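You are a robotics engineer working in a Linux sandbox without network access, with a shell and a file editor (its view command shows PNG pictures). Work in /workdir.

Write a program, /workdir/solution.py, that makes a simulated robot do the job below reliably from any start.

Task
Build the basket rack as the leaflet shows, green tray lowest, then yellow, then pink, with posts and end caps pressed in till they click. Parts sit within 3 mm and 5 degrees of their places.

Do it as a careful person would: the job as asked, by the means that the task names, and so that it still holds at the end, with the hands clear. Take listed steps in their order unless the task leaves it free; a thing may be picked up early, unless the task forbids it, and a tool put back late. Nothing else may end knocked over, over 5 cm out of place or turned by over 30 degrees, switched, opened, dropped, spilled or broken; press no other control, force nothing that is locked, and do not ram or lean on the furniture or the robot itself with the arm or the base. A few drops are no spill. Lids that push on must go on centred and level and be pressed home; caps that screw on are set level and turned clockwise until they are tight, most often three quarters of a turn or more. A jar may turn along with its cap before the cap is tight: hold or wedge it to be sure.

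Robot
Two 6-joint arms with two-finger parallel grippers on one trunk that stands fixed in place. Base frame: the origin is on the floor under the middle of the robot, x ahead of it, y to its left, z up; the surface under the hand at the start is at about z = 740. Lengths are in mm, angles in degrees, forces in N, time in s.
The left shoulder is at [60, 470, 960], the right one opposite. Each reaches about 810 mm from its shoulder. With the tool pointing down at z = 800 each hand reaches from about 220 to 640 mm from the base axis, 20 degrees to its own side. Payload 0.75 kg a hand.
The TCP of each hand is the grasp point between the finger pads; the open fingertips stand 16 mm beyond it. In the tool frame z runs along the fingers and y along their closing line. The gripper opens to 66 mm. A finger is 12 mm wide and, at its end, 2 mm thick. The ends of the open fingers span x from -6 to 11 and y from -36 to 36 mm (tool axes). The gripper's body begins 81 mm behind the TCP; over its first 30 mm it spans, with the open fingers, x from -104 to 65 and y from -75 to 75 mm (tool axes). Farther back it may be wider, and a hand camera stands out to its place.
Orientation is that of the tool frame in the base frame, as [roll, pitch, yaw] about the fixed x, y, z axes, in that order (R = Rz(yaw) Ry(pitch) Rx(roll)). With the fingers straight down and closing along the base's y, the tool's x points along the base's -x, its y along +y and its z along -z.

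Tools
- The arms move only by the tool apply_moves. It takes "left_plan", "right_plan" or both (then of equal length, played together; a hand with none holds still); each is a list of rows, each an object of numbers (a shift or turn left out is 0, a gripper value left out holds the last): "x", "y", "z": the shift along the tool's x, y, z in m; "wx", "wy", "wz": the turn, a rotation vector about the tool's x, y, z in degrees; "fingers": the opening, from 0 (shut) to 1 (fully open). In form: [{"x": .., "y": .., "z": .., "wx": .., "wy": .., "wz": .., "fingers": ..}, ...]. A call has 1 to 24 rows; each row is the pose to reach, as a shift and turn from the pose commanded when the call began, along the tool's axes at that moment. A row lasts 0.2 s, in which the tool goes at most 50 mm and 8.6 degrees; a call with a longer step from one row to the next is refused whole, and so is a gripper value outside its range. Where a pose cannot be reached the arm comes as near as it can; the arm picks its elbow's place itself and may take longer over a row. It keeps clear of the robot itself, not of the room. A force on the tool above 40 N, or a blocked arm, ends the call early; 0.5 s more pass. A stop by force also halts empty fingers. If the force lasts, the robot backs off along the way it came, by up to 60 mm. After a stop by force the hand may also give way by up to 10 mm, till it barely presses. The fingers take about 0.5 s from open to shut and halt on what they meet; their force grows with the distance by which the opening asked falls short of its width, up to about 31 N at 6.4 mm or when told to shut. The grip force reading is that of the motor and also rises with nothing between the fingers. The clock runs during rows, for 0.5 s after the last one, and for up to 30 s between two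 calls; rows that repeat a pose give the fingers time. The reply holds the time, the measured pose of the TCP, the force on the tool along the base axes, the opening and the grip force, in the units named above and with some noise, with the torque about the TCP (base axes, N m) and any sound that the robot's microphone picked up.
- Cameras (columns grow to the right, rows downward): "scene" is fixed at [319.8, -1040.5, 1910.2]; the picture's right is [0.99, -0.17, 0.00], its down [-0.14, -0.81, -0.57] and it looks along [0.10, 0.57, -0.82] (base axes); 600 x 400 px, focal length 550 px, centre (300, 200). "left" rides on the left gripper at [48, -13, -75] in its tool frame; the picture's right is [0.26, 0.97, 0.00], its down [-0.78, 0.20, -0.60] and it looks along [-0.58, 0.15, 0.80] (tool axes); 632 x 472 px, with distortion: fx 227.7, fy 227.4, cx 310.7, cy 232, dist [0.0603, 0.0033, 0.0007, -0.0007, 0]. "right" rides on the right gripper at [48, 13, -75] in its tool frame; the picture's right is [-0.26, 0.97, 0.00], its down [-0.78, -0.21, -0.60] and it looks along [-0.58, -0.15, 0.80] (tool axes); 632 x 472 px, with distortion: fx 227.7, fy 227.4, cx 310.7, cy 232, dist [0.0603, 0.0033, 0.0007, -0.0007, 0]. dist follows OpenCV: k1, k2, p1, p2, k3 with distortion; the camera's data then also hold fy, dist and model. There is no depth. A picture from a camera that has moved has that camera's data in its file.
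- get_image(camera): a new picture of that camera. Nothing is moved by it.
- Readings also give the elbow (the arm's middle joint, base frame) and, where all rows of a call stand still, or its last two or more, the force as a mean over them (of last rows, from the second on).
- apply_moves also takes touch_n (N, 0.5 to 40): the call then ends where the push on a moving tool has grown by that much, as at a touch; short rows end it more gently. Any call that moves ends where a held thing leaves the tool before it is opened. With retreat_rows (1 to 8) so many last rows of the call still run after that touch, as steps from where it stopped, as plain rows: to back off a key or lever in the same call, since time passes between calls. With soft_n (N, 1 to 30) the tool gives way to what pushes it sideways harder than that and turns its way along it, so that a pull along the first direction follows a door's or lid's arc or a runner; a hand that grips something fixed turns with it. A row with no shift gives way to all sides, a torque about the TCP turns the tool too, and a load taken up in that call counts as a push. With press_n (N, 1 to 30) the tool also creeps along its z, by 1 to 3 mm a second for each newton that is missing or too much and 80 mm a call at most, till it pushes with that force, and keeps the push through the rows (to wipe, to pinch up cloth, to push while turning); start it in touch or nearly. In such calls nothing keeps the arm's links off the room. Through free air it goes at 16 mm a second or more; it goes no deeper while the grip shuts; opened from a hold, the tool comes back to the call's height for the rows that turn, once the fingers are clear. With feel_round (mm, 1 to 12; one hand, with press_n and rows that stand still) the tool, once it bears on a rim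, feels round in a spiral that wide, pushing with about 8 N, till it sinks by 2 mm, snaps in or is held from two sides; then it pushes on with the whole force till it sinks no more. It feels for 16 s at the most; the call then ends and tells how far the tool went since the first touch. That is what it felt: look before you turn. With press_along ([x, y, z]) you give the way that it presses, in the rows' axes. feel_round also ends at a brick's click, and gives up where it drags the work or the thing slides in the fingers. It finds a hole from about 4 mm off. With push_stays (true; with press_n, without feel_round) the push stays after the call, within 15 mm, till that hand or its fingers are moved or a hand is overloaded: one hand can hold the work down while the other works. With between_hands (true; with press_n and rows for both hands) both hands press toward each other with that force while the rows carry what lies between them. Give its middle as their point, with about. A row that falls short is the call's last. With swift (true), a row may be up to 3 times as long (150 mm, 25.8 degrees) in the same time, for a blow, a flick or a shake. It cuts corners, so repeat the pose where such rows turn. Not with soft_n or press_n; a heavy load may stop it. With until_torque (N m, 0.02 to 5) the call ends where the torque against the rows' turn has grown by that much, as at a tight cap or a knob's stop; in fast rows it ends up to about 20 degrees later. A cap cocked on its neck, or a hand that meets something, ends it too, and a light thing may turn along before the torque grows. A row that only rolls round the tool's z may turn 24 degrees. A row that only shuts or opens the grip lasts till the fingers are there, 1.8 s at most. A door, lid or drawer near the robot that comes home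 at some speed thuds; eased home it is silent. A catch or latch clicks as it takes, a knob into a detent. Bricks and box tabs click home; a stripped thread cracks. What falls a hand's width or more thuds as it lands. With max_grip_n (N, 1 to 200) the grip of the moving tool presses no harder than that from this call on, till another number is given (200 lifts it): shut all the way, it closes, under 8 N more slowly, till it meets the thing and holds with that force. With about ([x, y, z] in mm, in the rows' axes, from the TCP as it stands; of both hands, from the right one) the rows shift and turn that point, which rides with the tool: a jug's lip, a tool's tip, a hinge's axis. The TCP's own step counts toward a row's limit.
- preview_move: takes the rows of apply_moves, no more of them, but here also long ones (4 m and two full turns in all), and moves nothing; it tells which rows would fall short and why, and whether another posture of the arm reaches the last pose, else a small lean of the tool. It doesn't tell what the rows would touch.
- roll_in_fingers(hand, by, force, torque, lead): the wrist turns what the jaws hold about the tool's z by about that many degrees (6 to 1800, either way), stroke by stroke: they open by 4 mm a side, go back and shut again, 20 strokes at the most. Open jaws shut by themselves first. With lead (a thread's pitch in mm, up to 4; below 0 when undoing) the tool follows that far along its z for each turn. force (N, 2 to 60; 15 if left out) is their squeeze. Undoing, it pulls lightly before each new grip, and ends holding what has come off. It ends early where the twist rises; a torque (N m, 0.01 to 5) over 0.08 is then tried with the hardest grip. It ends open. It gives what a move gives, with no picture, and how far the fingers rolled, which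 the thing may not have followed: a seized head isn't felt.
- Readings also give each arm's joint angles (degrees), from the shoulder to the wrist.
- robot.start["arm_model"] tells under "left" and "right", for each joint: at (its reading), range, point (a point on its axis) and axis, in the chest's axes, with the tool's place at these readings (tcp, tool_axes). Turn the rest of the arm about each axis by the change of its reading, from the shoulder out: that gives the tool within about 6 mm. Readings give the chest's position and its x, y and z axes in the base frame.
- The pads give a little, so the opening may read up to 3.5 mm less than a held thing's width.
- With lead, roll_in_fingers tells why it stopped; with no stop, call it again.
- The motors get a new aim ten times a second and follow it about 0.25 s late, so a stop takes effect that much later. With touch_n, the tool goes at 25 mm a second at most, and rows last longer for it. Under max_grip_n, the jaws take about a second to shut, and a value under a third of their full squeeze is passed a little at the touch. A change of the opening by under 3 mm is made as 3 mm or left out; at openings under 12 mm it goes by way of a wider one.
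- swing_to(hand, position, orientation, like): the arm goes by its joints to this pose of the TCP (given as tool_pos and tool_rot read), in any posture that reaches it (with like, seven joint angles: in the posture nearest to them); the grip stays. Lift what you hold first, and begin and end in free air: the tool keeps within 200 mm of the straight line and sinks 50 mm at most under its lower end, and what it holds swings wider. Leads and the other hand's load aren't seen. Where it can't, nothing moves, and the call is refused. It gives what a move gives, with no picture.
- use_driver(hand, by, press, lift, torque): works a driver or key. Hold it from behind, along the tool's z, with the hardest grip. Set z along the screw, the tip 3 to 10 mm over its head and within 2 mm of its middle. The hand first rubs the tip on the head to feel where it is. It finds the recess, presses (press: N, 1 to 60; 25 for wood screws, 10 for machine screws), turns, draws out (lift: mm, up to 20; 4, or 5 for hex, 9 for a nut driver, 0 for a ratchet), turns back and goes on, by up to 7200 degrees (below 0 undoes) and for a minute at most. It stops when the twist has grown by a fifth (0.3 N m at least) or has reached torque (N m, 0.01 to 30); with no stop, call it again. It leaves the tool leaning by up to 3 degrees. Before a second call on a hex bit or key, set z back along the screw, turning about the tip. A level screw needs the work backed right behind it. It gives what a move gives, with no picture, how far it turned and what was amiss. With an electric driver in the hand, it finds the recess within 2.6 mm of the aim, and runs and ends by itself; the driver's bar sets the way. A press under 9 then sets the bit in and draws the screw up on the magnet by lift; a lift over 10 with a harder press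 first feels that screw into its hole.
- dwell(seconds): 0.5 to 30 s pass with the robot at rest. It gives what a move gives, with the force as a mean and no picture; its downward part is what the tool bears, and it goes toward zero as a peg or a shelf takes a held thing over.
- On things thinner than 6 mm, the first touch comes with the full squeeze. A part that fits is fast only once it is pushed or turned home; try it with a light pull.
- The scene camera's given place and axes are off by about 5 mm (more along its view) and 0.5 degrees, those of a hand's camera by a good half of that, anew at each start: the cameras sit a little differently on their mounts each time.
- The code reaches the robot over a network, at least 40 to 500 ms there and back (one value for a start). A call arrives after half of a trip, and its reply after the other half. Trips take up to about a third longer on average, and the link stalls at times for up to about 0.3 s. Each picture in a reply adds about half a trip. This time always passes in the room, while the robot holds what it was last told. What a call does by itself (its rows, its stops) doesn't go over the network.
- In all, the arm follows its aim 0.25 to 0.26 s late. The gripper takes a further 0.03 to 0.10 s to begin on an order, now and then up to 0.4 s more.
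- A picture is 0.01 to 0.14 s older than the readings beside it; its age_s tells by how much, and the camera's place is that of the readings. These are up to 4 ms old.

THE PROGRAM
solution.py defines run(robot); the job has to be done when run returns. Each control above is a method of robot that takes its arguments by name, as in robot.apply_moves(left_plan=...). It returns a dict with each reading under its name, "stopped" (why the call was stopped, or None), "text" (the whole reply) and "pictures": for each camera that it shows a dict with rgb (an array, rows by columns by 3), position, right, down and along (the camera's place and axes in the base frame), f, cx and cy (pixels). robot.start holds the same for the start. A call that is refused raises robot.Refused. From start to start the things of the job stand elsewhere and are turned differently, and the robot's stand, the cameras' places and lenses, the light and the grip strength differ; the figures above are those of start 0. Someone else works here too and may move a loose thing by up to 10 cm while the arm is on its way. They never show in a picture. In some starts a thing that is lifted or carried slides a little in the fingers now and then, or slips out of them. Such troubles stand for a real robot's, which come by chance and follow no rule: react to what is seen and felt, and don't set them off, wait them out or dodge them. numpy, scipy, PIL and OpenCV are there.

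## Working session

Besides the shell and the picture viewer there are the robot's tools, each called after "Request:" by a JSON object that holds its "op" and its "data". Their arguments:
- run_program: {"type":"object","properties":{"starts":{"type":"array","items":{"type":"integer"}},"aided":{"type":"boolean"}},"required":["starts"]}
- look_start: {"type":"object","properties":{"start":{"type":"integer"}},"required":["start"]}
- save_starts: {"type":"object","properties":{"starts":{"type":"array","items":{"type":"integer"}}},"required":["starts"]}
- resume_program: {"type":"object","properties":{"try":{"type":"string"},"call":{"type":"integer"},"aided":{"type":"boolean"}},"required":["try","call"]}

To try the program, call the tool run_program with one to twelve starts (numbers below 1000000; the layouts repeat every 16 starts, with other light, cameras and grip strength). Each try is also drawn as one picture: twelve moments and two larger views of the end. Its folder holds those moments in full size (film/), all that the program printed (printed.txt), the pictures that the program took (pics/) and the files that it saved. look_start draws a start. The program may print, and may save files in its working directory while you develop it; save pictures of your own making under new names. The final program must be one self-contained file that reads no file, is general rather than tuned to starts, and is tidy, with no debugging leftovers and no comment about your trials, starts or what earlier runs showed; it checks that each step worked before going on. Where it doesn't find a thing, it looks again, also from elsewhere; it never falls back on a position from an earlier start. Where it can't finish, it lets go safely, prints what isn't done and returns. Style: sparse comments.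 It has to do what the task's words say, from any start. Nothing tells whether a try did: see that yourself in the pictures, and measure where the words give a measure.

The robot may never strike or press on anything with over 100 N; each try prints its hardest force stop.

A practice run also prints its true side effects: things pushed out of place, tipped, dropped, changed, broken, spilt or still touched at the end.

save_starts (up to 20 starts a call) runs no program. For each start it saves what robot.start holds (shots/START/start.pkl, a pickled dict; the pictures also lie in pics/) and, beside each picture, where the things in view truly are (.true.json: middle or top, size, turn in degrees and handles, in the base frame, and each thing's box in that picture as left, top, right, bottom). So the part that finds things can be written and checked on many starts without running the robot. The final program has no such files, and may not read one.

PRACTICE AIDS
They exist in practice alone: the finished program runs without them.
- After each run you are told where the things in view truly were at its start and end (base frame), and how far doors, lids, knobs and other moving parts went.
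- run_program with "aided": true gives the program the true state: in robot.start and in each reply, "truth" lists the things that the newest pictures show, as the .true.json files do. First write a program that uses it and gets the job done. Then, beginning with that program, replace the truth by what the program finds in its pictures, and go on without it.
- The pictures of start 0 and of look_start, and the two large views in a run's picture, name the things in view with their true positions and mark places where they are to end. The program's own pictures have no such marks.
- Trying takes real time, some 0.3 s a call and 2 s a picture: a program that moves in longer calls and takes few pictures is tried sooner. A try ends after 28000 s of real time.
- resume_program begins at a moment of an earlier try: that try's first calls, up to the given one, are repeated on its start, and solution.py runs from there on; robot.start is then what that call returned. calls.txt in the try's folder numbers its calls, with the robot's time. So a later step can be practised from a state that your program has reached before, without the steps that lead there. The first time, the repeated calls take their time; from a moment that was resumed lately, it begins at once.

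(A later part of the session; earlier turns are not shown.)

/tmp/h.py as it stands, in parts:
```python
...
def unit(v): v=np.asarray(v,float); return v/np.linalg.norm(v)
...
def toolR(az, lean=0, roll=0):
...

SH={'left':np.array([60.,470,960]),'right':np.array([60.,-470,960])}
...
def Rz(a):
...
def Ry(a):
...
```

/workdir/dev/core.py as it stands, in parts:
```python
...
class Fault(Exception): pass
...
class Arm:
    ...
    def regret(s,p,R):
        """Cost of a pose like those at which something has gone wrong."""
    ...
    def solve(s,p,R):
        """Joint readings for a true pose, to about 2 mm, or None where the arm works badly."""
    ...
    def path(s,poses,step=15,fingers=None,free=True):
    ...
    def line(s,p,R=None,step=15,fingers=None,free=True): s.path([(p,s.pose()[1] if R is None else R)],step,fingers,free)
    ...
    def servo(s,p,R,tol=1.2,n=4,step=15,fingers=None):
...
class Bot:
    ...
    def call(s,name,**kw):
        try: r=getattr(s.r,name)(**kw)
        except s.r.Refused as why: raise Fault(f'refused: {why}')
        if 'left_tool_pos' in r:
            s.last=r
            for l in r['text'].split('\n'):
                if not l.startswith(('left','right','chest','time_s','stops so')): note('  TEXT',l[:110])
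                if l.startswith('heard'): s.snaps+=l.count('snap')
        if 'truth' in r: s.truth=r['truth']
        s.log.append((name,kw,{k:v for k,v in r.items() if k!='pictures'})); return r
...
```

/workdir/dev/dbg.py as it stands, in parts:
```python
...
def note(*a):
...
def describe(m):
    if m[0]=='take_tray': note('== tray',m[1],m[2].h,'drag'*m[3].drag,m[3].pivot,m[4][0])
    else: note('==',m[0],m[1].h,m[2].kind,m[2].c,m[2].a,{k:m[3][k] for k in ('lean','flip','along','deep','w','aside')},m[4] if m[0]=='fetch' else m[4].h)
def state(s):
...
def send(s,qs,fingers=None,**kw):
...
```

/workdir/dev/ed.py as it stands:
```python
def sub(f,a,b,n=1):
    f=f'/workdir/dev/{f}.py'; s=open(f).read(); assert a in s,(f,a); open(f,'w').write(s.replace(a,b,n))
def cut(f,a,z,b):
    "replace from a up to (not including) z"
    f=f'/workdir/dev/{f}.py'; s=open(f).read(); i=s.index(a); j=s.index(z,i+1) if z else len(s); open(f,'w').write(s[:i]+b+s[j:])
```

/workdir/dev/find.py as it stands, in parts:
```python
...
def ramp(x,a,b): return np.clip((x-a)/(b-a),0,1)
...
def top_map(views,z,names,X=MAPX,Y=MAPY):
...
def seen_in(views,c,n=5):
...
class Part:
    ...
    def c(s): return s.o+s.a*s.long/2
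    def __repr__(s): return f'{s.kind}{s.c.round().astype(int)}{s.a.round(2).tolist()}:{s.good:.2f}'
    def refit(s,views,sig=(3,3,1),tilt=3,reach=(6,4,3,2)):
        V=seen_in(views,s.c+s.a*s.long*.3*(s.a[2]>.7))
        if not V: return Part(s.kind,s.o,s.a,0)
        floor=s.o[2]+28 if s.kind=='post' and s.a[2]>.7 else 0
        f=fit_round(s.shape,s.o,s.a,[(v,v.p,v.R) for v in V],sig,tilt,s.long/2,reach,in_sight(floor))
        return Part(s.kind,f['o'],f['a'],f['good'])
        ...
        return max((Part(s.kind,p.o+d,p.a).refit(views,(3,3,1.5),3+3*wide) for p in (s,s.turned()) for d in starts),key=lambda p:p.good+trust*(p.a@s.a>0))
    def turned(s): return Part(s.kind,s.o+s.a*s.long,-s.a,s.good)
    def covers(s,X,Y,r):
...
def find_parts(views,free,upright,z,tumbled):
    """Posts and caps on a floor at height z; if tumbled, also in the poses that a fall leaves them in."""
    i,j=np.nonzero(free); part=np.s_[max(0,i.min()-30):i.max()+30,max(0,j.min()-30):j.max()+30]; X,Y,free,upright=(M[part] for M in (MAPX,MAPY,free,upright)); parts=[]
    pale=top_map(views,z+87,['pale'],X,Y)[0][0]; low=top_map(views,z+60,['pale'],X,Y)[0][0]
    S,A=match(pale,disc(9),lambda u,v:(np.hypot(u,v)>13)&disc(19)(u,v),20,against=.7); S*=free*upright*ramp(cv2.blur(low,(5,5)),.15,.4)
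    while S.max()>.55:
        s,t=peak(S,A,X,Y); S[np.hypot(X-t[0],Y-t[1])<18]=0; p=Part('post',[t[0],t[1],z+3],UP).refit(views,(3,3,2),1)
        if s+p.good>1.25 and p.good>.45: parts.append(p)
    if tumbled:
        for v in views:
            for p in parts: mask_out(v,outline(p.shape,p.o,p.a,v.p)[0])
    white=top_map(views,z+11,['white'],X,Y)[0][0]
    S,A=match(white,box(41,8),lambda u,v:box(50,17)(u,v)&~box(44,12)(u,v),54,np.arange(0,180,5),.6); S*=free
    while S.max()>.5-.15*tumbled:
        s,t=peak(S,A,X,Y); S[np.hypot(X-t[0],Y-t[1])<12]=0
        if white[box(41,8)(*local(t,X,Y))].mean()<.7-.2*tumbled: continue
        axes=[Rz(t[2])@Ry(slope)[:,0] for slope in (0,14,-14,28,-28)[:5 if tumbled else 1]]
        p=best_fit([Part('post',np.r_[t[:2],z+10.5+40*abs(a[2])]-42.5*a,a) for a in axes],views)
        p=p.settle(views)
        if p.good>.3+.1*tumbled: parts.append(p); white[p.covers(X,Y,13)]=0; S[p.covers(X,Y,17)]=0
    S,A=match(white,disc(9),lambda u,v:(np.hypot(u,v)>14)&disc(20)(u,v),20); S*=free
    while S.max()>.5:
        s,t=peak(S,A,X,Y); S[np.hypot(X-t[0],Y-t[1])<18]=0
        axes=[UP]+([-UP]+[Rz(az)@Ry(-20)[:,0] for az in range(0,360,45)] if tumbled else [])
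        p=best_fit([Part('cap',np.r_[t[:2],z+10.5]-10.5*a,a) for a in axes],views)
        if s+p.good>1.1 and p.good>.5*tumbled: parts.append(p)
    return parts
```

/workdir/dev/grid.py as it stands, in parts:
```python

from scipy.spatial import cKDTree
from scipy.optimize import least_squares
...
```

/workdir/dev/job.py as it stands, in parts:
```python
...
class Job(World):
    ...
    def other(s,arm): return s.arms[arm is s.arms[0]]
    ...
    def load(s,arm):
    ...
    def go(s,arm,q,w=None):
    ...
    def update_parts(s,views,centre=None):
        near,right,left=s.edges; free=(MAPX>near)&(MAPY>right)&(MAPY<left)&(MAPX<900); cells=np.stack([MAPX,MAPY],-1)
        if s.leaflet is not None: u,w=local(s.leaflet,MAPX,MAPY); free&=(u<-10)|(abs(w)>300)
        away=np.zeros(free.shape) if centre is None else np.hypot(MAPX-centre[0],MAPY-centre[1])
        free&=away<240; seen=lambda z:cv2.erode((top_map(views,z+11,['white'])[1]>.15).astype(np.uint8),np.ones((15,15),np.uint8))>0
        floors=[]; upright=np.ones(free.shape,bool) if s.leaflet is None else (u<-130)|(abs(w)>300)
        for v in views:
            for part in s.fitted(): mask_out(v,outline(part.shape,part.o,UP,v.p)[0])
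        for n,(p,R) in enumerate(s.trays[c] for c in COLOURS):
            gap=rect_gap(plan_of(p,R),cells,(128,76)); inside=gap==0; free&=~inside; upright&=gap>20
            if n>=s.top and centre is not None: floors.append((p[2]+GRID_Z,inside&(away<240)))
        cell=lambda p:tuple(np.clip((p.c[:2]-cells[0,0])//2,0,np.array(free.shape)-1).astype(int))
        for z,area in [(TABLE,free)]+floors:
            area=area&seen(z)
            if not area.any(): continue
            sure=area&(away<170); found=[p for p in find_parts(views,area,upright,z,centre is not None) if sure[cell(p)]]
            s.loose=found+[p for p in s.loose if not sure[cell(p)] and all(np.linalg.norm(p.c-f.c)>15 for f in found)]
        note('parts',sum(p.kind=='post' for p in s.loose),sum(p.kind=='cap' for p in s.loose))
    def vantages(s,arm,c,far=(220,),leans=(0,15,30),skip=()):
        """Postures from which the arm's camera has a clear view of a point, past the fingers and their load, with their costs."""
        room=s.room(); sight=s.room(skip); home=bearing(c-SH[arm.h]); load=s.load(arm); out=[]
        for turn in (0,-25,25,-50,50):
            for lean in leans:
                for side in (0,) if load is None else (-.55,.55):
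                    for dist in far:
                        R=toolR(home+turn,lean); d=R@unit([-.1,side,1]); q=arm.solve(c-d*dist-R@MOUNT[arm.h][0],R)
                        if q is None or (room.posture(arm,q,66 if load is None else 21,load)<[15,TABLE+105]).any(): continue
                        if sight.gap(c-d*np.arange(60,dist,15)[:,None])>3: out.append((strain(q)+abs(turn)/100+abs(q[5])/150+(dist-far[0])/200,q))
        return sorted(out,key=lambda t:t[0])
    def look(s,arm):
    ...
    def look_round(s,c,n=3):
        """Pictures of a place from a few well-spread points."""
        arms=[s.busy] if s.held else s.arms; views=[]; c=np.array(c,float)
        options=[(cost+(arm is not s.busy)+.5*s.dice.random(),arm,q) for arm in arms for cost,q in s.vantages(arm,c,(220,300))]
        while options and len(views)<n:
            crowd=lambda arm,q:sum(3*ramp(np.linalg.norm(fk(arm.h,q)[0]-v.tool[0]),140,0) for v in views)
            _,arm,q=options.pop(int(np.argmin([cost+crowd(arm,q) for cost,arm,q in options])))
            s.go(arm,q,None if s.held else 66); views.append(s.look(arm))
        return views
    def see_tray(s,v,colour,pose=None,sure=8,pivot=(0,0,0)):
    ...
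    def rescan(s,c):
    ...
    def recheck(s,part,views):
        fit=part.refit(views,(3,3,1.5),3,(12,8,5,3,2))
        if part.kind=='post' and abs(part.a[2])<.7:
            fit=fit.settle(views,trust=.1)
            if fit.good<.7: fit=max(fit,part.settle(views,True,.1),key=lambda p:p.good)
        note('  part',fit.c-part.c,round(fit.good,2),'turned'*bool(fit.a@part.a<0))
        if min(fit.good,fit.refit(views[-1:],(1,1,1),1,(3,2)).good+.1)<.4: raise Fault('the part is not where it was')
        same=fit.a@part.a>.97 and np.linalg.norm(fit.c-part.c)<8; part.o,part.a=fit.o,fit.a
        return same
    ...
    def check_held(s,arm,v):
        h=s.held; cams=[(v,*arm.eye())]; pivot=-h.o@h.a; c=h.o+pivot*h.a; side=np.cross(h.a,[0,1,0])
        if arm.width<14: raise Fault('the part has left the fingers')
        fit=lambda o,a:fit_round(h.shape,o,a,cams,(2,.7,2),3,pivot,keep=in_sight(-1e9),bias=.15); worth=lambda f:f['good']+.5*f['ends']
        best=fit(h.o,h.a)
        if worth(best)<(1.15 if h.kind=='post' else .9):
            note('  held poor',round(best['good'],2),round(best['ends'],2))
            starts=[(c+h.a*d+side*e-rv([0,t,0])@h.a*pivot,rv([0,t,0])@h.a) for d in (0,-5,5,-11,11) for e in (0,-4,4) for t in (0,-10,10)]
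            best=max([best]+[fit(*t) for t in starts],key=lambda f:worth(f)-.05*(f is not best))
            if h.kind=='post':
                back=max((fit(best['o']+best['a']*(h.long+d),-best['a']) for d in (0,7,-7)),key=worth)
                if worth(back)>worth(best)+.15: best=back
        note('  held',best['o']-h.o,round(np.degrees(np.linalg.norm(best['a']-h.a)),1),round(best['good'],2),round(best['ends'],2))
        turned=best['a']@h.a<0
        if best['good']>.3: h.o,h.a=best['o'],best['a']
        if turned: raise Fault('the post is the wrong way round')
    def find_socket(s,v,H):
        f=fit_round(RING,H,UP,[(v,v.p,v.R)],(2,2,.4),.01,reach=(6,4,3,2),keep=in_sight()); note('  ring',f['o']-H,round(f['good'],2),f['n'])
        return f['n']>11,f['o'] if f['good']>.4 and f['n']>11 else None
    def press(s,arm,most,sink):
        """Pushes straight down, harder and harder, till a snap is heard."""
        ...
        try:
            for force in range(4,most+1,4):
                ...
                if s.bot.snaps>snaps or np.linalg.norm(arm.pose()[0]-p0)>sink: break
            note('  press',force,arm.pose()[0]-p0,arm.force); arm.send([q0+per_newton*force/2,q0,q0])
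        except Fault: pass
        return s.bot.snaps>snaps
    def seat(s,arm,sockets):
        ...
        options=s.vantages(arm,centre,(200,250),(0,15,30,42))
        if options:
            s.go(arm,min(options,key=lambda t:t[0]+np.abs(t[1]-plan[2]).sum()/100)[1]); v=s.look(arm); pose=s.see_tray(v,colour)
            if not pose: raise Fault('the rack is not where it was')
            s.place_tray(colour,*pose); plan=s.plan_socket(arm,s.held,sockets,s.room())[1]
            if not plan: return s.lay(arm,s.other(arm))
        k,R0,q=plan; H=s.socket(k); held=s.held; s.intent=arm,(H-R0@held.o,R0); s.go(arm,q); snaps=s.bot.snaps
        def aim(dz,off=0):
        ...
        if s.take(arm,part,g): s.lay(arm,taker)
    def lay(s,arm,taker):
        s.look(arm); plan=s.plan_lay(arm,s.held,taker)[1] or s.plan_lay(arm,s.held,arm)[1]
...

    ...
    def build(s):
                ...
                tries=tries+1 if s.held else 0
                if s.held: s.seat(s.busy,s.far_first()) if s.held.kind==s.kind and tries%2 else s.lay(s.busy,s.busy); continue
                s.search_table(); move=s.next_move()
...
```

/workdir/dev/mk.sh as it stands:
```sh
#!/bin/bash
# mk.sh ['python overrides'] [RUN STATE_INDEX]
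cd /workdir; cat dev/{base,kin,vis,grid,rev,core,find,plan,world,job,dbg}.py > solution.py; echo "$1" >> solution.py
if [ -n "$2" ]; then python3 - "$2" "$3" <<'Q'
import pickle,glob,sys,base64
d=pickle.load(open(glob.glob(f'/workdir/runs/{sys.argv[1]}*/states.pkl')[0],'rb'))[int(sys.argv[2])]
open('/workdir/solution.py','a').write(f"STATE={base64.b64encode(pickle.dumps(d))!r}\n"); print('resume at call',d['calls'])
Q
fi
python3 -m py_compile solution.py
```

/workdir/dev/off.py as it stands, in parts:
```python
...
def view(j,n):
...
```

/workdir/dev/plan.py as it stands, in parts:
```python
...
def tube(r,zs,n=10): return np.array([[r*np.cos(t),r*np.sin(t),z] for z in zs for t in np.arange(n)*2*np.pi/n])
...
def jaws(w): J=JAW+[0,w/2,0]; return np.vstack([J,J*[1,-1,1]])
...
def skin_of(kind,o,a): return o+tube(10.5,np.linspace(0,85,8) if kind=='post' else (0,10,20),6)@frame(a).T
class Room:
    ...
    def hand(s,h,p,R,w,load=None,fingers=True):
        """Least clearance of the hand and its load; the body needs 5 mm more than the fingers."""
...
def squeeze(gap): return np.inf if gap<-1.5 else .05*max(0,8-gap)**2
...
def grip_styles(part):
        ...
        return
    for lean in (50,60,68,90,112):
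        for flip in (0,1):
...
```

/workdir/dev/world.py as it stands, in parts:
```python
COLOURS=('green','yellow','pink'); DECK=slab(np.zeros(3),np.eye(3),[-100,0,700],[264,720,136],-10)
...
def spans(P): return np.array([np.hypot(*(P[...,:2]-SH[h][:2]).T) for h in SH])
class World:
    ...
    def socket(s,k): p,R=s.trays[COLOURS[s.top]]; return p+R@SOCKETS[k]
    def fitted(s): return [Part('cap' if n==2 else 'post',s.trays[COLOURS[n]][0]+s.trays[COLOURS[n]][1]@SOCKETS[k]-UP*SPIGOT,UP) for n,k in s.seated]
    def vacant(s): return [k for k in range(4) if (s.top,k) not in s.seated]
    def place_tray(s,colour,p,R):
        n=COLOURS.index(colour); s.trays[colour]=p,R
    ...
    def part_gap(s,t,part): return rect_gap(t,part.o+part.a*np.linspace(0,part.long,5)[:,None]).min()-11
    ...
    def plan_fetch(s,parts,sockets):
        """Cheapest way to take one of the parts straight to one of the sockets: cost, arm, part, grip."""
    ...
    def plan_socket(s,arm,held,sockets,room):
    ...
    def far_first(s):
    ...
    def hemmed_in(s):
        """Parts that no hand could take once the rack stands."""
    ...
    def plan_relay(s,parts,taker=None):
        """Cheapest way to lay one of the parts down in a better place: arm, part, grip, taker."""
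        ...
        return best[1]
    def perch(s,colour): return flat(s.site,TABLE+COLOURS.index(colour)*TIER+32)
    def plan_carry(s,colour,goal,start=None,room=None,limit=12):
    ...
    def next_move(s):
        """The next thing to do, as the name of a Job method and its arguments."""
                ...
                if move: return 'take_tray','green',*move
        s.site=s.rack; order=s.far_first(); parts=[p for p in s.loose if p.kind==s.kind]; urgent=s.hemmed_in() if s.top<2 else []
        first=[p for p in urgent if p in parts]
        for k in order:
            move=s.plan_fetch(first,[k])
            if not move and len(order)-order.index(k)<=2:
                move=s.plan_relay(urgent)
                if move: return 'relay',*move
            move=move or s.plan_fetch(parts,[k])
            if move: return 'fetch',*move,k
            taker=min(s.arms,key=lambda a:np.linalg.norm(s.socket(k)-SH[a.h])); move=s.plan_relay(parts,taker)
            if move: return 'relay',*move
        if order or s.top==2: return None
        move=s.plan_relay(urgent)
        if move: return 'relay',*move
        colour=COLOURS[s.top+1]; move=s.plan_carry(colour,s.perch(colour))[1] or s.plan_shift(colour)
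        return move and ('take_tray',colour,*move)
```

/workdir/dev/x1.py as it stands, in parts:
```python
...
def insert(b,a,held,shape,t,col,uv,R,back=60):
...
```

```bash
cd /workdir; cat > /tmp/e.py <<'E'
import sys; sys.path.insert(0,'dev')
from ed import *
# pops
sub('core',"s.snaps+=l.count('snap')","s.snaps+=l.count('snap')-l.count('pop')")
sub('job',"arm.send([q0+per_newton*force/2,q0,q0])","arm.send([q0+per_newton*f for f in (force/2+2,4,4)])")
# cap poses
sub('find',"""    def refit(s,views,sig=(3,3,1),tilt=3,reach=(6,4,3,2)):""","""    def refit(s,views,sig=(3,3,1),tilt=3,reach=(6,4,3,2),floor=0):""")
sub('find',"floor=s.o[2]+28 if s.kind=='post' and s.a[2]>.7 else 0","if s.kind=='post' and s.a[2]>.7: floor=s.o[2]+28")
sub('find',"    def turned(s)",'''    def tumble(s,views,trust=0):
        """The best fit of a cap among all the ways in which it can rest."""
        away=unit((s.c-views[-1].p)*[1,1,0]); axes=[UP,-UP]+[Rz(az)@Ry(-22*(az%30>0))[:,0] for az in range(0,360,15)]
        rough=[Part('cap',s.c+away*d-a*10.5,a).refit(views,(3,3,1.5),8,(6,4,3)) for a in axes for d in (0,4,-4)]
        fits=[p.refit(views,(1,1,1),8,(3,2,2)) for p in sorted(rough,key=lambda p:-p.good)[:12]]
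        return max([s]+fits,key=lambda p:p.good+trust*(p.a@s.a>.9)+.03*(p is s))
    def turned(s)''')
cut('find',"        axes=[UP]+([-UP]","        if s+p.good>1.1","""        p=Part('cap',[t[0],t[1],z],UP).refit(views,(3,3,1.5),3)
        if tumbled: p=p.tumble(views,.05)
""")
sub('job',"        note('  part',","""        if part.kind=='cap' and len(views)>1 and (fit.good<.72 or fit.a[2]<.9): fit=fit.tumble(views,.08)
        note('  part',""")
sub('job',"if min(fit.good,fit.refit(views[-1:],(1,1,1),1,(3,2)).good+.1)<.4:","if min(fit.good,fit.refit(views[-1:],(1,1,1),1,(3,2)).good+.1)<(.58 if part.kind=='cap' and len(views)>1 else .4-.1*(part.kind=='cap')):")
# held quality
cut('job',"        turned=best['a']@h.a<0","    def find_socket","""        h.good=best['good']*(best['a']@h.a>.9)
        if best['good']>.3: h.o,h.a=best['o'],best['a']
""")
sub('job',"""            s.place_tray(colour,*pose); plan=s.plan_socket(arm,s.held,sockets,s.room())[1]
            if not plan: return""","""            s.place_tray(colour,*pose); plan=s.plan_socket(arm,s.held,sockets,s.room())[1]
            if not plan or s.held.good<.58: return""")
sub('job',"""            v=s.look(arm); pose=s.see_tray(v,colour)
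            if pose: s.place""","""            v=s.look(arm); pose=s.see_tray(v,colour)
            if held.good<.45: raise Fault('the part has shifted in the fingers')
            if pose: s.place""")
# parts standing in sockets
sub('job',"        floors=[]; upright=","        standing=[] if centre is None else s.check_sockets(views); floors=[]; upright=")
sub('job',"for part in s.fitted(): mask_out","for part in s.fitted()+standing: mask_out")
sub('job',"        note('parts',","        s.loose+=standing; note('parts',")
sub('job',"    def vantages(",'''    def check_sockets(s,views):
        """The parts that stand loose in the rack's open sockets."""
        out=[]
        for k in s.vacant():
            H=s.socket(k); part=s.lodger(k); s.loose=[p for p in s.loose if p is not part]
            if len(seen_in(views,H))>1:
                part=max((Part(s.kind,H-UP*d,UP).refit(views,(1.5,1.5,2),4,floor=H[2]+1) for d in (2,6)),key=lambda p:p.good)
                x,y,z=part.o+part.a*(part.long-8); pale=top_map(views,z,['pale'],np.array([[x]]),np.array([[y]]))[0].item(); note('  socket',k,round(part.good,2),round(pale,2))
                if part.good<.45 or pale<.5: continue
            if part and s.bot.snaps>len(s.seated): s.seated.add((s.top,k))
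            elif part: out.append(part)
        return out
    def vantages(''')
sub('world',"    def place_tray(",'''    def lodger(s,k): return next((p for p in s.loose if p.a[2]>.9 and np.linalg.norm(p.o-s.socket(k))<12),None)
    def place_tray(''')
sub('job',"s.seat(s.busy,s.far_first())","s.seat(s.busy,[k for k in s.far_first() if not s.lodger(k)])")
# nudge
sub('world',"    def perch(",'''    def plan_nudge(s,parts):
        """Cheapest push with shut fingers that gets one of the parts out of a corner: arm, part, tool pose, stroke."""
        near,right,left=s.edges; whole=s.room(); pushes=[]
        for part in parts:
            if part.kind=='post' and abs(part.a[2])>.7: continue
            room=s.room([part]); skin=skin_of(part.kind,part.o,part.a)[:,:]*[1,1,0]+UP*(part.c[2]+3)
            space=lambda c:sum(room.gap(c+tube(r,[6],16))>0 for r in range(14,50,5))
            for d,at in push_points(part):
                for stroke in range(15,140,15):
                    x,y,_=part.c+d*(stroke+60)
                    if room.gap(skin+d*stroke)<min(0,room.gap(skin))-2 or x<near or not right<y<left or spans(part.c+d*stroke).min()>700: break
                    gain=space(part.c+d*stroke)
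                    if gain>space(part.c)+1: pushes.append((stroke/70+.7*(8-gain),len(pushes),part,room,d*stroke,at))
        best=np.inf,None
        for cost,_,part,room,stroke,at in sorted(pushes):
            for arm in s.arms:
                for az in range(0,360,30):
                    for lean in (5,25,45):
                        if cost>=best[0]: return best[1]
                        R=toolR(az,lean); way=push_way(R,at,stroke); Q=[arm.solve(p,R) for p in way]
                        if any(q is None for q in Q) or np.ptp(Q,axis=0).max()>50: continue
                        gap=min([whole.hand(arm.h,p,R,0) for p in way[:3]]+[room.hand(arm.h,p,R,0) for p in [*np.linspace(way[2],way[3],7),way[4]]])
                        total=cost+squeeze(gap)+max(map(strain,Q))+arm.regret(way[2],R)
                        if total<best[0]: best=total,(arm,part,way,R)
        return best[1]
    def perch(''')
sub('world',"skin_of(part.kind,part.o,part.a)[:,:]*","skin_of(part.kind,part.o,part.a)*")
sub('plan',"LOCK=31",'''def push_points(part):
    """Directions in which a lying part can be pushed, each with the place to push on."""
    if part.kind=='cap': return [(Rz(t)[:,0],part.c-Rz(t)[:,0]*11) for t in range(0,360,20)]
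    a=unit(part.a*[1,1,0]); b=np.cross(UP,a)
    return [(d,part.c-d*42.5+b*e) for d in (a,-a) for e in (0,6,-6)]+[(d,part.c-d*10.5+a*e) for d in (b,-b) for e in (0,25,-25)]
def push_way(R,at,stroke):
    J=jaws(0)@R.T; tip=(TIPS@R.T).mean(0); d=unit(stroke); low=J[J[:,2]<J[:,2].min()+15]
    p=at-tip-d*(((low-tip)@d).max()+6); p[2]=at[2]-5.5-J[:,2].min()
    return [p-R[:,2]*45+UP*20,p-R[:,2]*20,p,p+stroke+d*6,p+stroke-R[:,2]*45]
LOCK=31''')
cut('world',"        s.site=s.rack; order=","        colour=COLOURS[s.top+1]",'''        s.site=s.rack; order=s.far_first(); parts=[p for p in s.loose if p.kind==s.kind]; urgent=s.hemmed_in() if s.top<2 else []
        first=[p for p in urgent if p in parts]
        def rescue():
            move=s.plan_relay(urgent)
            if move: return 'relay',*move
            move=s.plan_nudge([p for p in urgent if s.part_gap(s.site,p)<12])
            return move and ('nudge',*move)
        for k in order:
            move=s.lodger(k) and s.plan_fetch([s.lodger(k)],[k])
            if move: return 'fetch',*move,k
        for k in order:
            move=s.plan_fetch(first,[k])
            if not move and len(order)-order.index(k)<=2:
                saving=rescue()
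                if saving: return saving
            move=move or s.plan_fetch(parts,[k])
            if move: return 'fetch',*move,k
            taker=min(s.arms,key=lambda a:np.linalg.norm(s.socket(k)-SH[a.h])); move=s.plan_relay(parts,taker)
            if move: return 'relay',*move
        if order: move=s.plan_nudge(parts); return move and ('nudge',*move)
        saving=rescue()
        if saving: return saving
''')
sub('job',"    def lay(s,arm,taker):",'''    def nudge(s,arm,part,way,R):
        s.focus=part.c; arm.mishaps.append((way[2],R)); s.go(arm,arm.solve(way[0],R),0)
        if s.recheck(part,[arm.look()]):
            arm.servo(way[1]+part.c-s.focus,R,n=2); arm.servo(way[2]+part.c-s.focus,R,step=6,n=2); arm.line(way[3],R,step=6,free=False); arm.line(way[4],R,step=10)
            s.rescan(part.c+(way[3]-way[2])*.8)
    def lay(s,arm,taker):''')
sub('dbg',"    else: note('==',m[0],m[1].h","    elif m[0]=='nudge': note('== nudge',m[1].h,m[2],m[3][2],m[3][3]-m[3][2],m[4][:,2])\n    else: note('==',m[0],m[1].h")
E
python3 /tmp/e.py; dev/mk.sh 'MAXF=14; DROP=.3'; cat > /tmp/a.py <<'E'
import sys,time; sys.path.insert(0,'dev')
from c1 import *
S.VERB=1
j=load('028_start2',idx=-1); print(j.loose); t=time.time(); m=j.next_move(); describe(m); print(time.time()-t)
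for p in j.loose:
    if p.kind=='post': m=j.plan_nudge([p]); m and describe(('nudge',*m))
for run,call,ns in (('028_start9',913,(242,243,244)),('028_start11',775,(204,205,206)),('028_start2',163,(43,44,45)),('028_start9',560,(140,141,142))):
    j=load(run,call); V=[view(j,n) for n in ns]; t=time.time(); j.update_parts(V,j.focus); print([p for p in j.loose],time.time()-t)
E
python3 /tmp/a.py
```

```text
[cap[ 441 -451  750][-0.03, 0.0, 1.0]:1.00, cap[ 388 -508  750][-0.0, 0.01, 1.0]:1.00, cap[381 183 750][-0.0, -0.01, 1.0]:1.00, post[535 129 751][-1.0, 0.02, 0.07]:1.00, cap[341  79 751][0.01, 0.01, 1.0]:1.00, post[ 689 -163  750][0.93, 0.36, -0.12]:1.00]Traceback (most recent call last):
  File "/tmp/a.py", line 4, in <module>
    j=load('028_start2',idx=-1); print(j.loose); t=time.time(); m=j.next_move(); describe(m); print(time.time()-t)
                                                                                 ~~~~~~~~^^^
  File "/workdir/solution.py", line 1337, in describe
    if m[0]=='take_tray': note('== tray',m[1],m[2].h,'drag'*m[3].drag,m[3].pivot,m[4][0])
       ~^^^
TypeError: 'NoneType' object is not subscriptable
```

```bash
cd /workdir; cat > /tmp/a.py <<'E'
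import sys,time; sys.path.insert(0,'dev')
from c1 import *
j=load('028_start2',idx=-1); s=j; whole=s.room()
for part in [p for p in j.loose if p.kind=='post']:
    room=s.room([part]); skin=skin_of(part.kind,part.o,part.a)*[1,1,0]+UP*(part.c[2]+3); print(part,room.gap(skin))
    space=lambda c:sum(room.gap(c+tube(r,[6],16))>0 for r in range(14,50,5))
    for d,at in push_points(part)[:6]:
        best=[]
        for arm in s.arms:
            for az in range(0,360,30):
                for lean in (5,25,45,55):
                    R=toolR(az,lean); way=push_way(R,at,d*60); Q=[arm.solve(p,R) for p in way]
                    if any(q is None for q in Q): continue
                    best.append((round(min([whole.hand(arm.h,p,R,0) for p in way[:3]]+[room.hand(arm.h,p,R,0) for p in way[3:]]),1),arm.h,az,lean))
        print(d,at,[(round(room.gap(skin+d*k)),int(space(part.c+d*k))) for k in (30,60,90,120)],sorted(best)[-2:])
E
python3 /tmp/a.py | sed 's/np.float64//g'
```

```text
post[535 129 751][-1.0, 0.02, 0.07]:1.00 -8.412524701591725
[-1.  0.  0.] [577.2 128.4 750.6] [(-6, 0), (-3, 0), (0, 5), (18, 6)] [((-11.5), 'left', 300, 45), ((-4.6), 'left', 300, 55)]
[-1.  0.  0.] [577.1 122.4 750.6] [(-6, 0), (-3, 0), (0, 5), (18, 6)] [((-11.5), 'left', 300, 45), ((-8.8), 'left', 300, 55)]
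[-1.  0.  0.] [577.4 134.4 750.6] [(-6, 0), (-3, 0), (0, 5), (18, 6)] [((-6.6), 'left', 300, 45), ((1.4), 'left', 300, 55)]
[ 1. -0. -0.] [492.2 130.3 750.6] [(-9, 0), (-9, 0), (-12, 0), (-9, 0)] [((1.4), 'left', 300, 55), ((3.0), 'left', 270, 55)]
[ 1. -0. -0.] [492.1 124.3 750.6] [(-9, 0), (-9, 0), (-12, 0), (-9, 0)] [((-4.2), 'left', 270, 45), ((-3.0), 'left', 270, 55)]
[ 1. -0. -0.] [492.4 136.3 750.6] [(-9, 0), (-9, 0), (-12, 0), (-9, 0)] [((3.5), 'left', 270, 55), ((3.5), 'left', 300, 55)]
post[ 689 -163  750][0.93, 0.36, -0.12]:1.00 -2.437397460033914
[ 0.9  0.4 -0. ] [ 649.6 -177.9  749.8] [(-27, 1), (-27, 0), (-27, 0), (-27, 0)] []
[ 0.9  0.4 -0. ] [ 647.4 -172.3  749.8] [(-27, 1), (-27, 0), (-27, 0), (-27, 0)] []
[ 0.9  0.4 -0. ] [ 651.7 -183.5  749.8] [(-27, 1), (-27, 0), (-27, 0), (-27, 0)] []
[-0.9 -0.4  0. ] [ 729.  -147.5  749.8] [(9, 3), (11, 4), (20, 6), (20, 8)] []
[-0.9 -0.4  0. ] [ 726.8 -141.9  749.8] [(9, 3), (11, 4), (20, 6), (20, 8)] []
[-0.9 -0.4  0. ] [ 731.1 -153.1  749.8] [(9, 3), (11, 4), (20, 6), (20, 8)] []
```

```bash
cd /workdir; cat > /tmp/e.py <<'E'
import sys; sys.path.insert(0,'dev')
from ed import *
sub('plan',"for lean in (50,60,68,90,112):","for lean in (50,60,68,90,112,128):")
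sub('world',"for lean in (5,25,45):","for lean in (5,25,43,56):")
sub('plan',"return [(d,part.c-d*42.5+b*e) for d in (a,-a) for e in (0,6,-6)]","return [(Rz(t)@d,part.c-d*42.5+b*e) for d in (a,-a) for e in (0,7,-7) for t in (0,12,-12)]")
E
python3 /tmp/e.py; dev/mk.sh 'MAXF=14; DROP=.3'; cat > /tmp/a.py <<'E'
import sys,time; sys.path.insert(0,'dev')
from c1 import *
S.VERB=1
j=load('028_start2',idx=-1); t=time.time(); m=j.next_move(); m and describe(m); print(time.time()-t)
for p in j.loose:
    if p.kind=='post': m=j.plan_nudge([p]); m and describe(('nudge',*m))
for run,call,ns in (('028_start9',913,(242,243,244)),('028_start11',775,(204,205,206)),('028_start2',163,(43,44,45)),('028_start9',560,(140,141,142))):
    j=load(run,call); V=[view(j,n) for n in ns]; t=time.time(); j.update_parts(V,j.focus); print([p for p in j.loose],round(time.time()-t))
E
python3 /tmp/a.py | sed 's/^[0-9]*\/0//' | cut -c1-220
```

```text
 == nudge left post[535 129 751][-1.0, 0.02, 0.07]:1.00 [615.5 145.5 761.1] [-111. 2.5 0.] [0.4 -0.7 -0.6]
5.850347518920898
 == nudge left post[535 129 751][-1.0, 0.02, 0.07]:1.00 [615.5 145.5 761.1] [-111. 2.5 0.] [0.4 -0.7 -0.6]
 socket 0 0.93 0.99
 parts 0 3
[cap[547 -97 980][0.12, -0.99, 0.06]:0.87, cap[447 172 751][-0.01, -0.0, 1.0]:1.00, cap[ 614 -164 1010][-0.02, -0.02, 1.0]:0.93] 1
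 parts 0 3
[cap[688 179 750][0.67, -0.63, 0.4]:1.00, cap[ 379 -600  750][-0.01, 0.01, 1.0]:1.00, cap[ 351 -469  749][0.01, 0.02, 1.0]:1.00] 1
 socket 3 0.39 0.0
 parts 6 4
[post[414 -36 782][0.0, 0.0, 1.0]:0.81, post[529 138 764][0.94, 0.02, 0.35]:0.76, post[ 414 -279  785][0.0, 0.0, 1.0]:1.00, post[ 339 -308  751][-0.15, -0.99, 0.01]:1.00, post[ 425 -159  751][1.0, 0.09, -0.0]:1.00, post[
 socket 0 0.33 0.01
 parts 0 2
[cap[ 345 -430  750][0.02, 0.01, 1.0]:1.00, cap[447 172 751][0.0, -0.01, 1.0]:1.00] 0
```

```bash
cd /workdir; cat > /tmp/e.py <<'E'
import sys; sys.path.insert(0,'dev')
from ed import *
cut('world',"        best=np.inf,None\n        for cost,_,part,room,stroke,at","    def perch",'''        best=np.inf,None; turns=[toolR(az,lean,roll) for az in range(0,360,30) for lean in (5,25,43,56) for roll in (0,60,-60,120,-120)]
        for cost,_,part,room,stroke,at in sorted(pushes):
            if cost>=best[0]: break
            for arm,R in product(s.arms,turns):
                way=push_way(R,at,stroke)
                if arm.solve(way[2],R) is None or whole.hand(arm.h,way[2],R,0)<-1.5: continue
                Q=[arm.solve(p,R) for p in way]
                if any(q is None for q in Q) or np.ptp(Q,axis=0).max()>50: continue
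                gap=min([whole.hand(arm.h,p,R,0) for p in way[:3]]+[room.hand(arm.h,p,R,0) for p in [*np.linspace(way[2],way[3],7),way[4]]])
                total=cost+squeeze(gap)+max(map(strain,Q))+arm.regret(way[2],R)
                if total<best[0]: best=total,(arm,part,way,R)
        return best[1]
''')
sub('base',"from scipy","from itertools import product\nfrom scipy")
E
python3 /tmp/e.py; dev/mk.sh 'MAXF=14; DROP=.3'; cat > /tmp/a.py <<'E'
import sys,time; sys.path.insert(0,'dev')
from c1 import *
S.VERB=1
j=load('028_start2',idx=-1)
for p in j.loose:
    if p.kind=='post': t=time.time(); m=j.plan_nudge([p]); m and describe(('nudge',*m)); print(time.time()-t)
E
python3 /tmp/a.py | sed 's/^[0-9]*\/0//' | cut -c1-220; grep -A6 "^769/" runs/028_start11/notes.txt | cut -c1-80|head -8; python3 dev/pv.py 028_start11 204 205 206
```

```text
 == nudge left post[535 129 751][-1.0, 0.02, 0.07]:1.00 [591.3 148. 759.6] [-111. 2.5 0.] [-0. -0.7 -0.7]
2.3704612255096436
1.0479156970977783
769/203 == DROP [664.6 124.5 1054.5]
769/203 FAULT test drop
771/203 rescan [664.6 124.5 1004.8] 0
771/203 rescan [586. 82.5 1004.8] 0
771/203 rescan [766. 82.5 740.] 0
777/206 rescan [586. 322. 740.] 3
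777/206 parts 0 3
783/209 rescan [766. 322. 740.] 3
```

View /workdir/v/a.png

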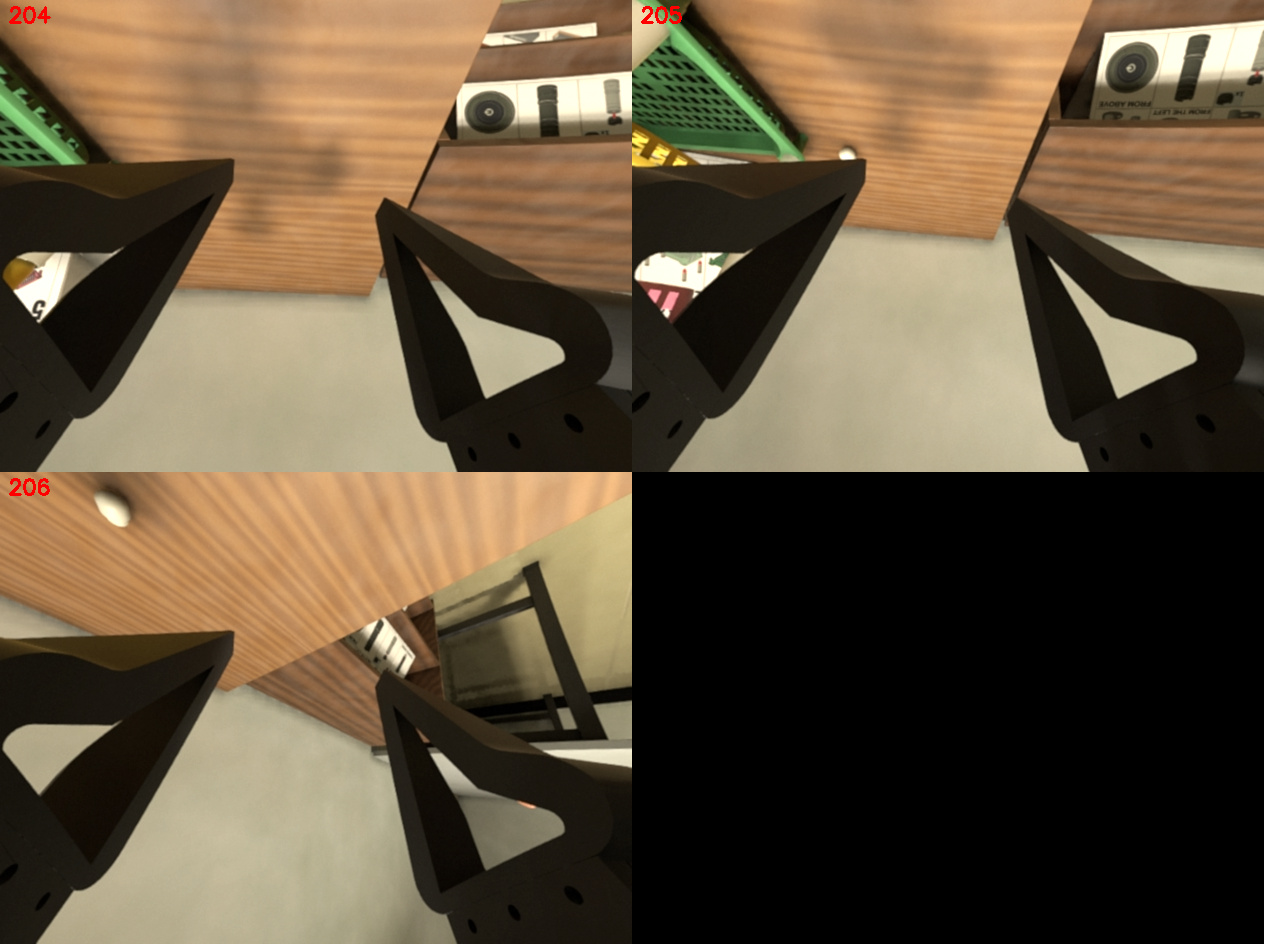

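```bash
cd /workdir; cat > /tmp/e.py <<'E'
import sys; sys.path.insert(0,'dev')
from ed import *
sub('job',"for cost,q in s.vantages(arm,c,(220,300))]\n        while","for cost,q in s.vantages(arm,c,(220,300,160),(0,15,30,42,52))]\n        while")
sub('job',"(dist-far[0])/200,q))","abs(dist-far[0])/200+ramp(lean,30,55),q))")
cut('job',"        if options:\n            s.go(arm,min(options","        k,R0,q=plan","""        if options: s.go(arm,min(options,key=lambda t:t[0]+np.abs(t[1]-plan[2]).sum()/100)[1])
        pose=s.see_tray(s.look(arm),colour)
        if pose: s.place_tray(colour,*pose)
        elif options: raise Fault('the rack is not where it was')
        plan=s.plan_socket(arm,s.held,sockets,s.room())[1]
        if not plan or s.held.good<.58: return s.lay(arm,s.other(arm))
""")
E
python3 /tmp/e.py; dev/mk.sh 'MAXF=14; DROP=.25'; cat > /tmp/a.py <<'E'
import sys,time; sys.path.insert(0,'dev')
from c1 import *
j=load('028_start11',775)
for c in ([664,124,1005],[586,82,1005],[600,-17,1005],[766,82,740],[720,-200,740]): print([len(j.vantages(a,np.array(c,float),(220,300,160),(0,15,30,42,52))) for a in j.arms])
E
python3 /tmp/a.py
```

```text
[0, 30]
[4, 46]
[11, 21]
[0, 6]
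[9, 0]
```

Request:
{"op": "run_program", "data": {"starts": [12,13,14,0], "aided": true}}

```text
start 12: the program ran to its end; ended at 1214 s after 659 calls; force stops 0; side effects: none; picture: runs/029_start12/film.png
truly, at the start (base frame, mm): basket tray middle [541.0, -199.0, 762.0], turned -91.0 degrees; basket tray middle [562.0, 108.0, 762.0], turned -93.0 degrees; basket tray middle [552.0, -554.0, 762.0], turned -82.0 degrees; rack post middle [331.0, 80.0, 751.0], turned -127.0 degrees; rack post middle [310.0, -77.0, 751.0], turned -126.0 degrees; rack post middle [324.0, -123.0, 751.0], turned -102.0 degrees; rack post middle [370.0, -195.0, 750.0], turned -64.0 degrees; rack post middle [353.0, -232.0, 751.0], turned 87.0 degrees; rack post middle [362.0, -333.0, 786.0], turned -90.0 degrees; rack post middle [315.0, -446.0, 751.0], turned 77.0 degrees; rack post middle [362.0, -443.0, 786.0], turned -90.0 degrees; end cap middle [361.0, 189.0, 750.0], turned -122.0 degrees; end cap middle [416.0, 103.0, 750.0], turned -70.0 degrees; end cap middle [392.0, -547.0, 750.0], turned -103.0 degrees; end cap middle [366.0, -638.0, 750.0], turned 97.0 degrees
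truly, at the end (base frame, mm): basket tray middle [539.0, -77.0, 762.0], turned -91.0 degrees; basket tray middle [539.0, -78.0, 872.0], turned -91.0 degrees; basket tray middle [552.0, -554.0, 762.0], turned -82.0 degrees; rack post middle [614.0, 48.0, 930.0], turned 132.0 degrees; rack post middle [555.0, 90.0, 751.0], turned 91.0 degrees; rack post middle [614.0, 48.0, 820.0], turned -86.0 degrees; rack post middle [466.0, 49.0, 930.0], turned 84.0 degrees; rack post middle [611.0, -204.0, 820.0], turned -44.0 degrees; rack post middle [611.0, -205.0, 930.0], turned -110.0 degrees; rack post middle [463.0, -202.0, 820.0], turned 6.0 degrees; end cap middle [361.0, 189.0, 750.0], turned -122.0 degrees; end cap middle [416.0, 103.0, 750.0], turned -70.0 degrees; end cap middle [392.0, -547.0, 750.0], turned -103.0 degrees; end cap middle [366.0, -638.0, 750.0], turned 97.0 degrees
90/28 FAULT test drop
253/85 FAULT test drop
348/106 FAULT test drop
377/114 FAULT test drop
511/146 FAULT test drop
659/202 END seated 7 top 1 faults 5 t 1214.3 cpu 141

start 13: the program ran to its end; ended at 1528 s after 895 calls; force stops 0; side effects: rk cap on the floor; picture: runs/029_start13/film.png
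truly, at the start (base frame, mm): basket tray middle [593.0, -139.0, 762.0], turned -90.0 degrees; basket tray middle [620.0, 188.0, 762.0], turned -88.0 degrees; basket tray middle [792.0, -424.0, 762.0], turned 88.0 degrees; rack post middle [454.0, 186.0, 751.0], turned 75.0 degrees; rack post middle [462.0, 67.0, 786.0], turned -90.0 degrees; rack post middle [462.0, 12.0, 786.0], turned -90.0 degrees; rack post middle [449.0, -104.0, 751.0], turned 77.0 degrees; rack post middle [462.0, -178.0, 786.0], turned -90.0 degrees; rack post middle [462.0, -233.0, 786.0], turned -90.0 degrees; rack post middle [425.0, -293.0, 751.0], turned -102.0 degrees; rack post middle [428.0, -491.0, 751.0], turned -93.0 degrees; end cap middle [389.0, 244.0, 750.0], turned -129.0 degrees; end cap middle [451.0, 209.0, 750.0], turned 21.0 degrees; end cap middle [540.0, -404.0, 750.0], turned -80.0 degrees; end cap middle [480.0, -463.0, 750.0], turned 25.0 degrees
truly, at the end (base frame, mm): basket tray middle [599.0, 0.0, 762.0], turned -90.0 degrees; basket tray middle [599.0, 0.0, 872.0], turned -90.0 degrees; basket tray middle [599.0, 0.0, 982.0], turned 89.0 degrees; rack post middle [526.0, 127.0, 930.0], turned -17.0 degrees; rack post middle [674.0, 125.0, 820.0], turned -120.0 degrees; rack post middle [524.0, -125.0, 930.0], turned -65.0 degrees; rack post middle [672.0, -127.0, 930.0], turned 5.0 degrees; rack post middle [672.0, -127.0, 820.0], turned -122.0 degrees; end cap middle [674.0, 126.0, 1008.0], turned -25.0 degrees; end cap middle [786.0, -346.0, 751.0], turned -54.0 degrees; end cap middle [671.0, -127.0, 1008.0], turned -73.0 degrees
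145/41 FAULT test drop
343/88 FAULT the part is not where it was
440/114 FAULT test drop
463/120 FAULT test drop
517/133 FAULT test drop
635/180 FAULT test drop
677/191 FAULT test drop
726/202 FAULT test drop
895/271 END seated 10 top 2 faults 8 t 1528.1 cpu 107

start 14: the program ran to its end; ended at 1164 s after 575 calls; force stops 0; side effects: none; picture: runs/029_start14/film.png
truly, at the start (base frame, mm): basket tray middle [600.0, -178.0, 762.0], turned -94.0 degrees; basket tray middle [592.0, 196.0, 762.0], turned -94.0 degrees; basket tray middle [669.0, -556.0, 762.0], turned 5.0 degrees; rack post middle [350.0, -41.0, 751.0], turned 90.0 degrees; rack post middle [441.0, 25.0, 782.0], turned -67.0 degrees; rack post middle [412.0, -38.0, 786.0], turned -90.0 degrees; rack post middle [426.0, -141.0, 750.0], turned -85.0 degrees; rack post middle [426.0, -181.0, 750.0], turned 65.0 degrees; rack post middle [412.0, -283.0, 786.0], turned -90.0 degrees; rack post middle [467.0, -280.0, 751.0], turned 96.0 degrees; rack post middle [463.0, -518.0, 751.0], turned 179.0 degrees; end cap middle [367.0, 109.0, 750.0], turned -63.0 degrees; end cap middle [460.0, 160.0, 750.0], turned -95.0 degrees; end cap middle [480.0, -450.0, 750.0], turned -61.0 degrees; end cap middle [353.0, -499.0, 750.0], turned 10.0 degrees
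truly, at the end (base frame, mm): basket tray middle [592.0, -16.0, 762.0], turned -87.0 degrees; basket tray middle [591.0, -16.0, 872.0], turned -87.0 degrees; basket tray middle [669.0, -556.0, 762.0], turned 5.0 degrees; rack post middle [672.0, -138.0, 930.0], turned -109.0 degrees; rack post middle [659.0, 114.0, 820.0], turned -97.0 degrees; rack post middle [511.0, 106.0, 820.0], turned -81.0 degrees; rack post middle [658.0, 114.0, 930.0], turned 59.0 degrees; rack post middle [511.0, 106.0, 930.0], turned -149.0 degrees; rack post middle [672.0, -138.0, 820.0], turned -119.0 degrees; rack post middle [525.0, -146.0, 820.0], turned 141.0 degrees; end cap middle [367.0, 109.0, 750.0], turned -63.0 degrees; end cap middle [460.0, 160.0, 750.0], turned -95.0 degrees; end cap middle [480.0, -450.0, 750.0], turned -61.0 degrees; end cap middle [353.0, -499.0, 750.0], turned 10.0 degrees
85/29 FAULT test drop
243/87 FAULT test drop
365/119 FAULT test drop
406/129 FAULT test drop
575/189 END seated 7 top 1 faults 4 t 1164.2 cpu 142

start 0: the program ran to its end; ended at 2004 s after 1063 calls; force stops 0; side effects: rk cap on the floor; picture: runs/029_start0/film.png
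truly, at the start (base frame, mm): basket tray middle [572.0, -160.0, 762.0], turned -90.0 degrees; basket tray middle [585.0, 183.0, 762.0], turned -81.0 degrees; basket tray middle [572.0, -475.0, 762.0], turned -90.0 degrees; rack post middle [361.0, 139.0, 751.0], turned -162.0 degrees; rack post middle [412.0, 17.0, 786.0], turned -90.0 degrees; rack post middle [412.0, -38.0, 786.0], turned -90.0 degrees; rack post middle [457.0, -97.0, 751.0], turned 66.0 degrees; rack post middle [433.0, -171.0, 751.0], turned -63.0 degrees; rack post middle [412.0, -283.0, 786.0], turned -90.0 degrees; rack post middle [412.0, -338.0, 786.0], turned -90.0 degrees; rack post middle [406.0, -545.0, 751.0], turned -138.0 degrees; end cap middle [406.0, 231.0, 750.0], turned -120.0 degrees; end cap middle [446.0, 160.0, 750.0], turned 107.0 degrees; end cap middle [393.0, -447.0, 750.0], turned -100.0 degrees; end cap middle [342.0, -630.0, 750.0], turned 91.0 degrees
truly, at the end (base frame, mm): basket tray middle [556.0, -27.0, 762.0], turned -87.0 degrees; basket tray middle [555.0, -27.0, 872.0], turned -87.0 degrees; basket tray middle [555.0, -27.0, 982.0], turned -87.0 degrees; rack post middle [621.0, 104.0, 930.0], turned -161.0 degrees; rack post middle [475.0, 94.0, 820.0], turned -52.0 degrees; rack post middle [637.0, -149.0, 820.0], turned -139.0 degrees; rack post middle [489.0, -157.0, 930.0], turned -165.0 degrees; rack post middle [474.0, 95.0, 930.0], turned 0.0 degrees; rack post middle [636.0, -148.0, 930.0], turned -128.0 degrees; rack post middle [489.0, -158.0, 820.0], turned 152.0 degrees; end cap middle [621.0, 104.0, 1008.0], turned -45.0 degrees; end cap middle [559.0, -97.0, 980.0], turned -144.0 degrees; end cap middle [636.0, -148.0, 1008.0],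 turned -54.0 degrees
147/41 FAULT the part is not where it was
173/47 FAULT test drop
181/51 FAULT no place to lay the part
189/55 FAULT no place to lay the part
463/119 FAULT test drop
575/165 FAULT test drop
632/187 FAULT the fingers did not reach the part
643/191 FAULT the part is not where it was
666/198 FAULT the fingers did not reach the part
717/211 FAULT test drop
739/217 FAULT test drop
802/237 FAULT test drop
958/292 FAULT test drop
1063/335 END seated 10 top 2 faults 13 t 2004.2 cpu 148
```

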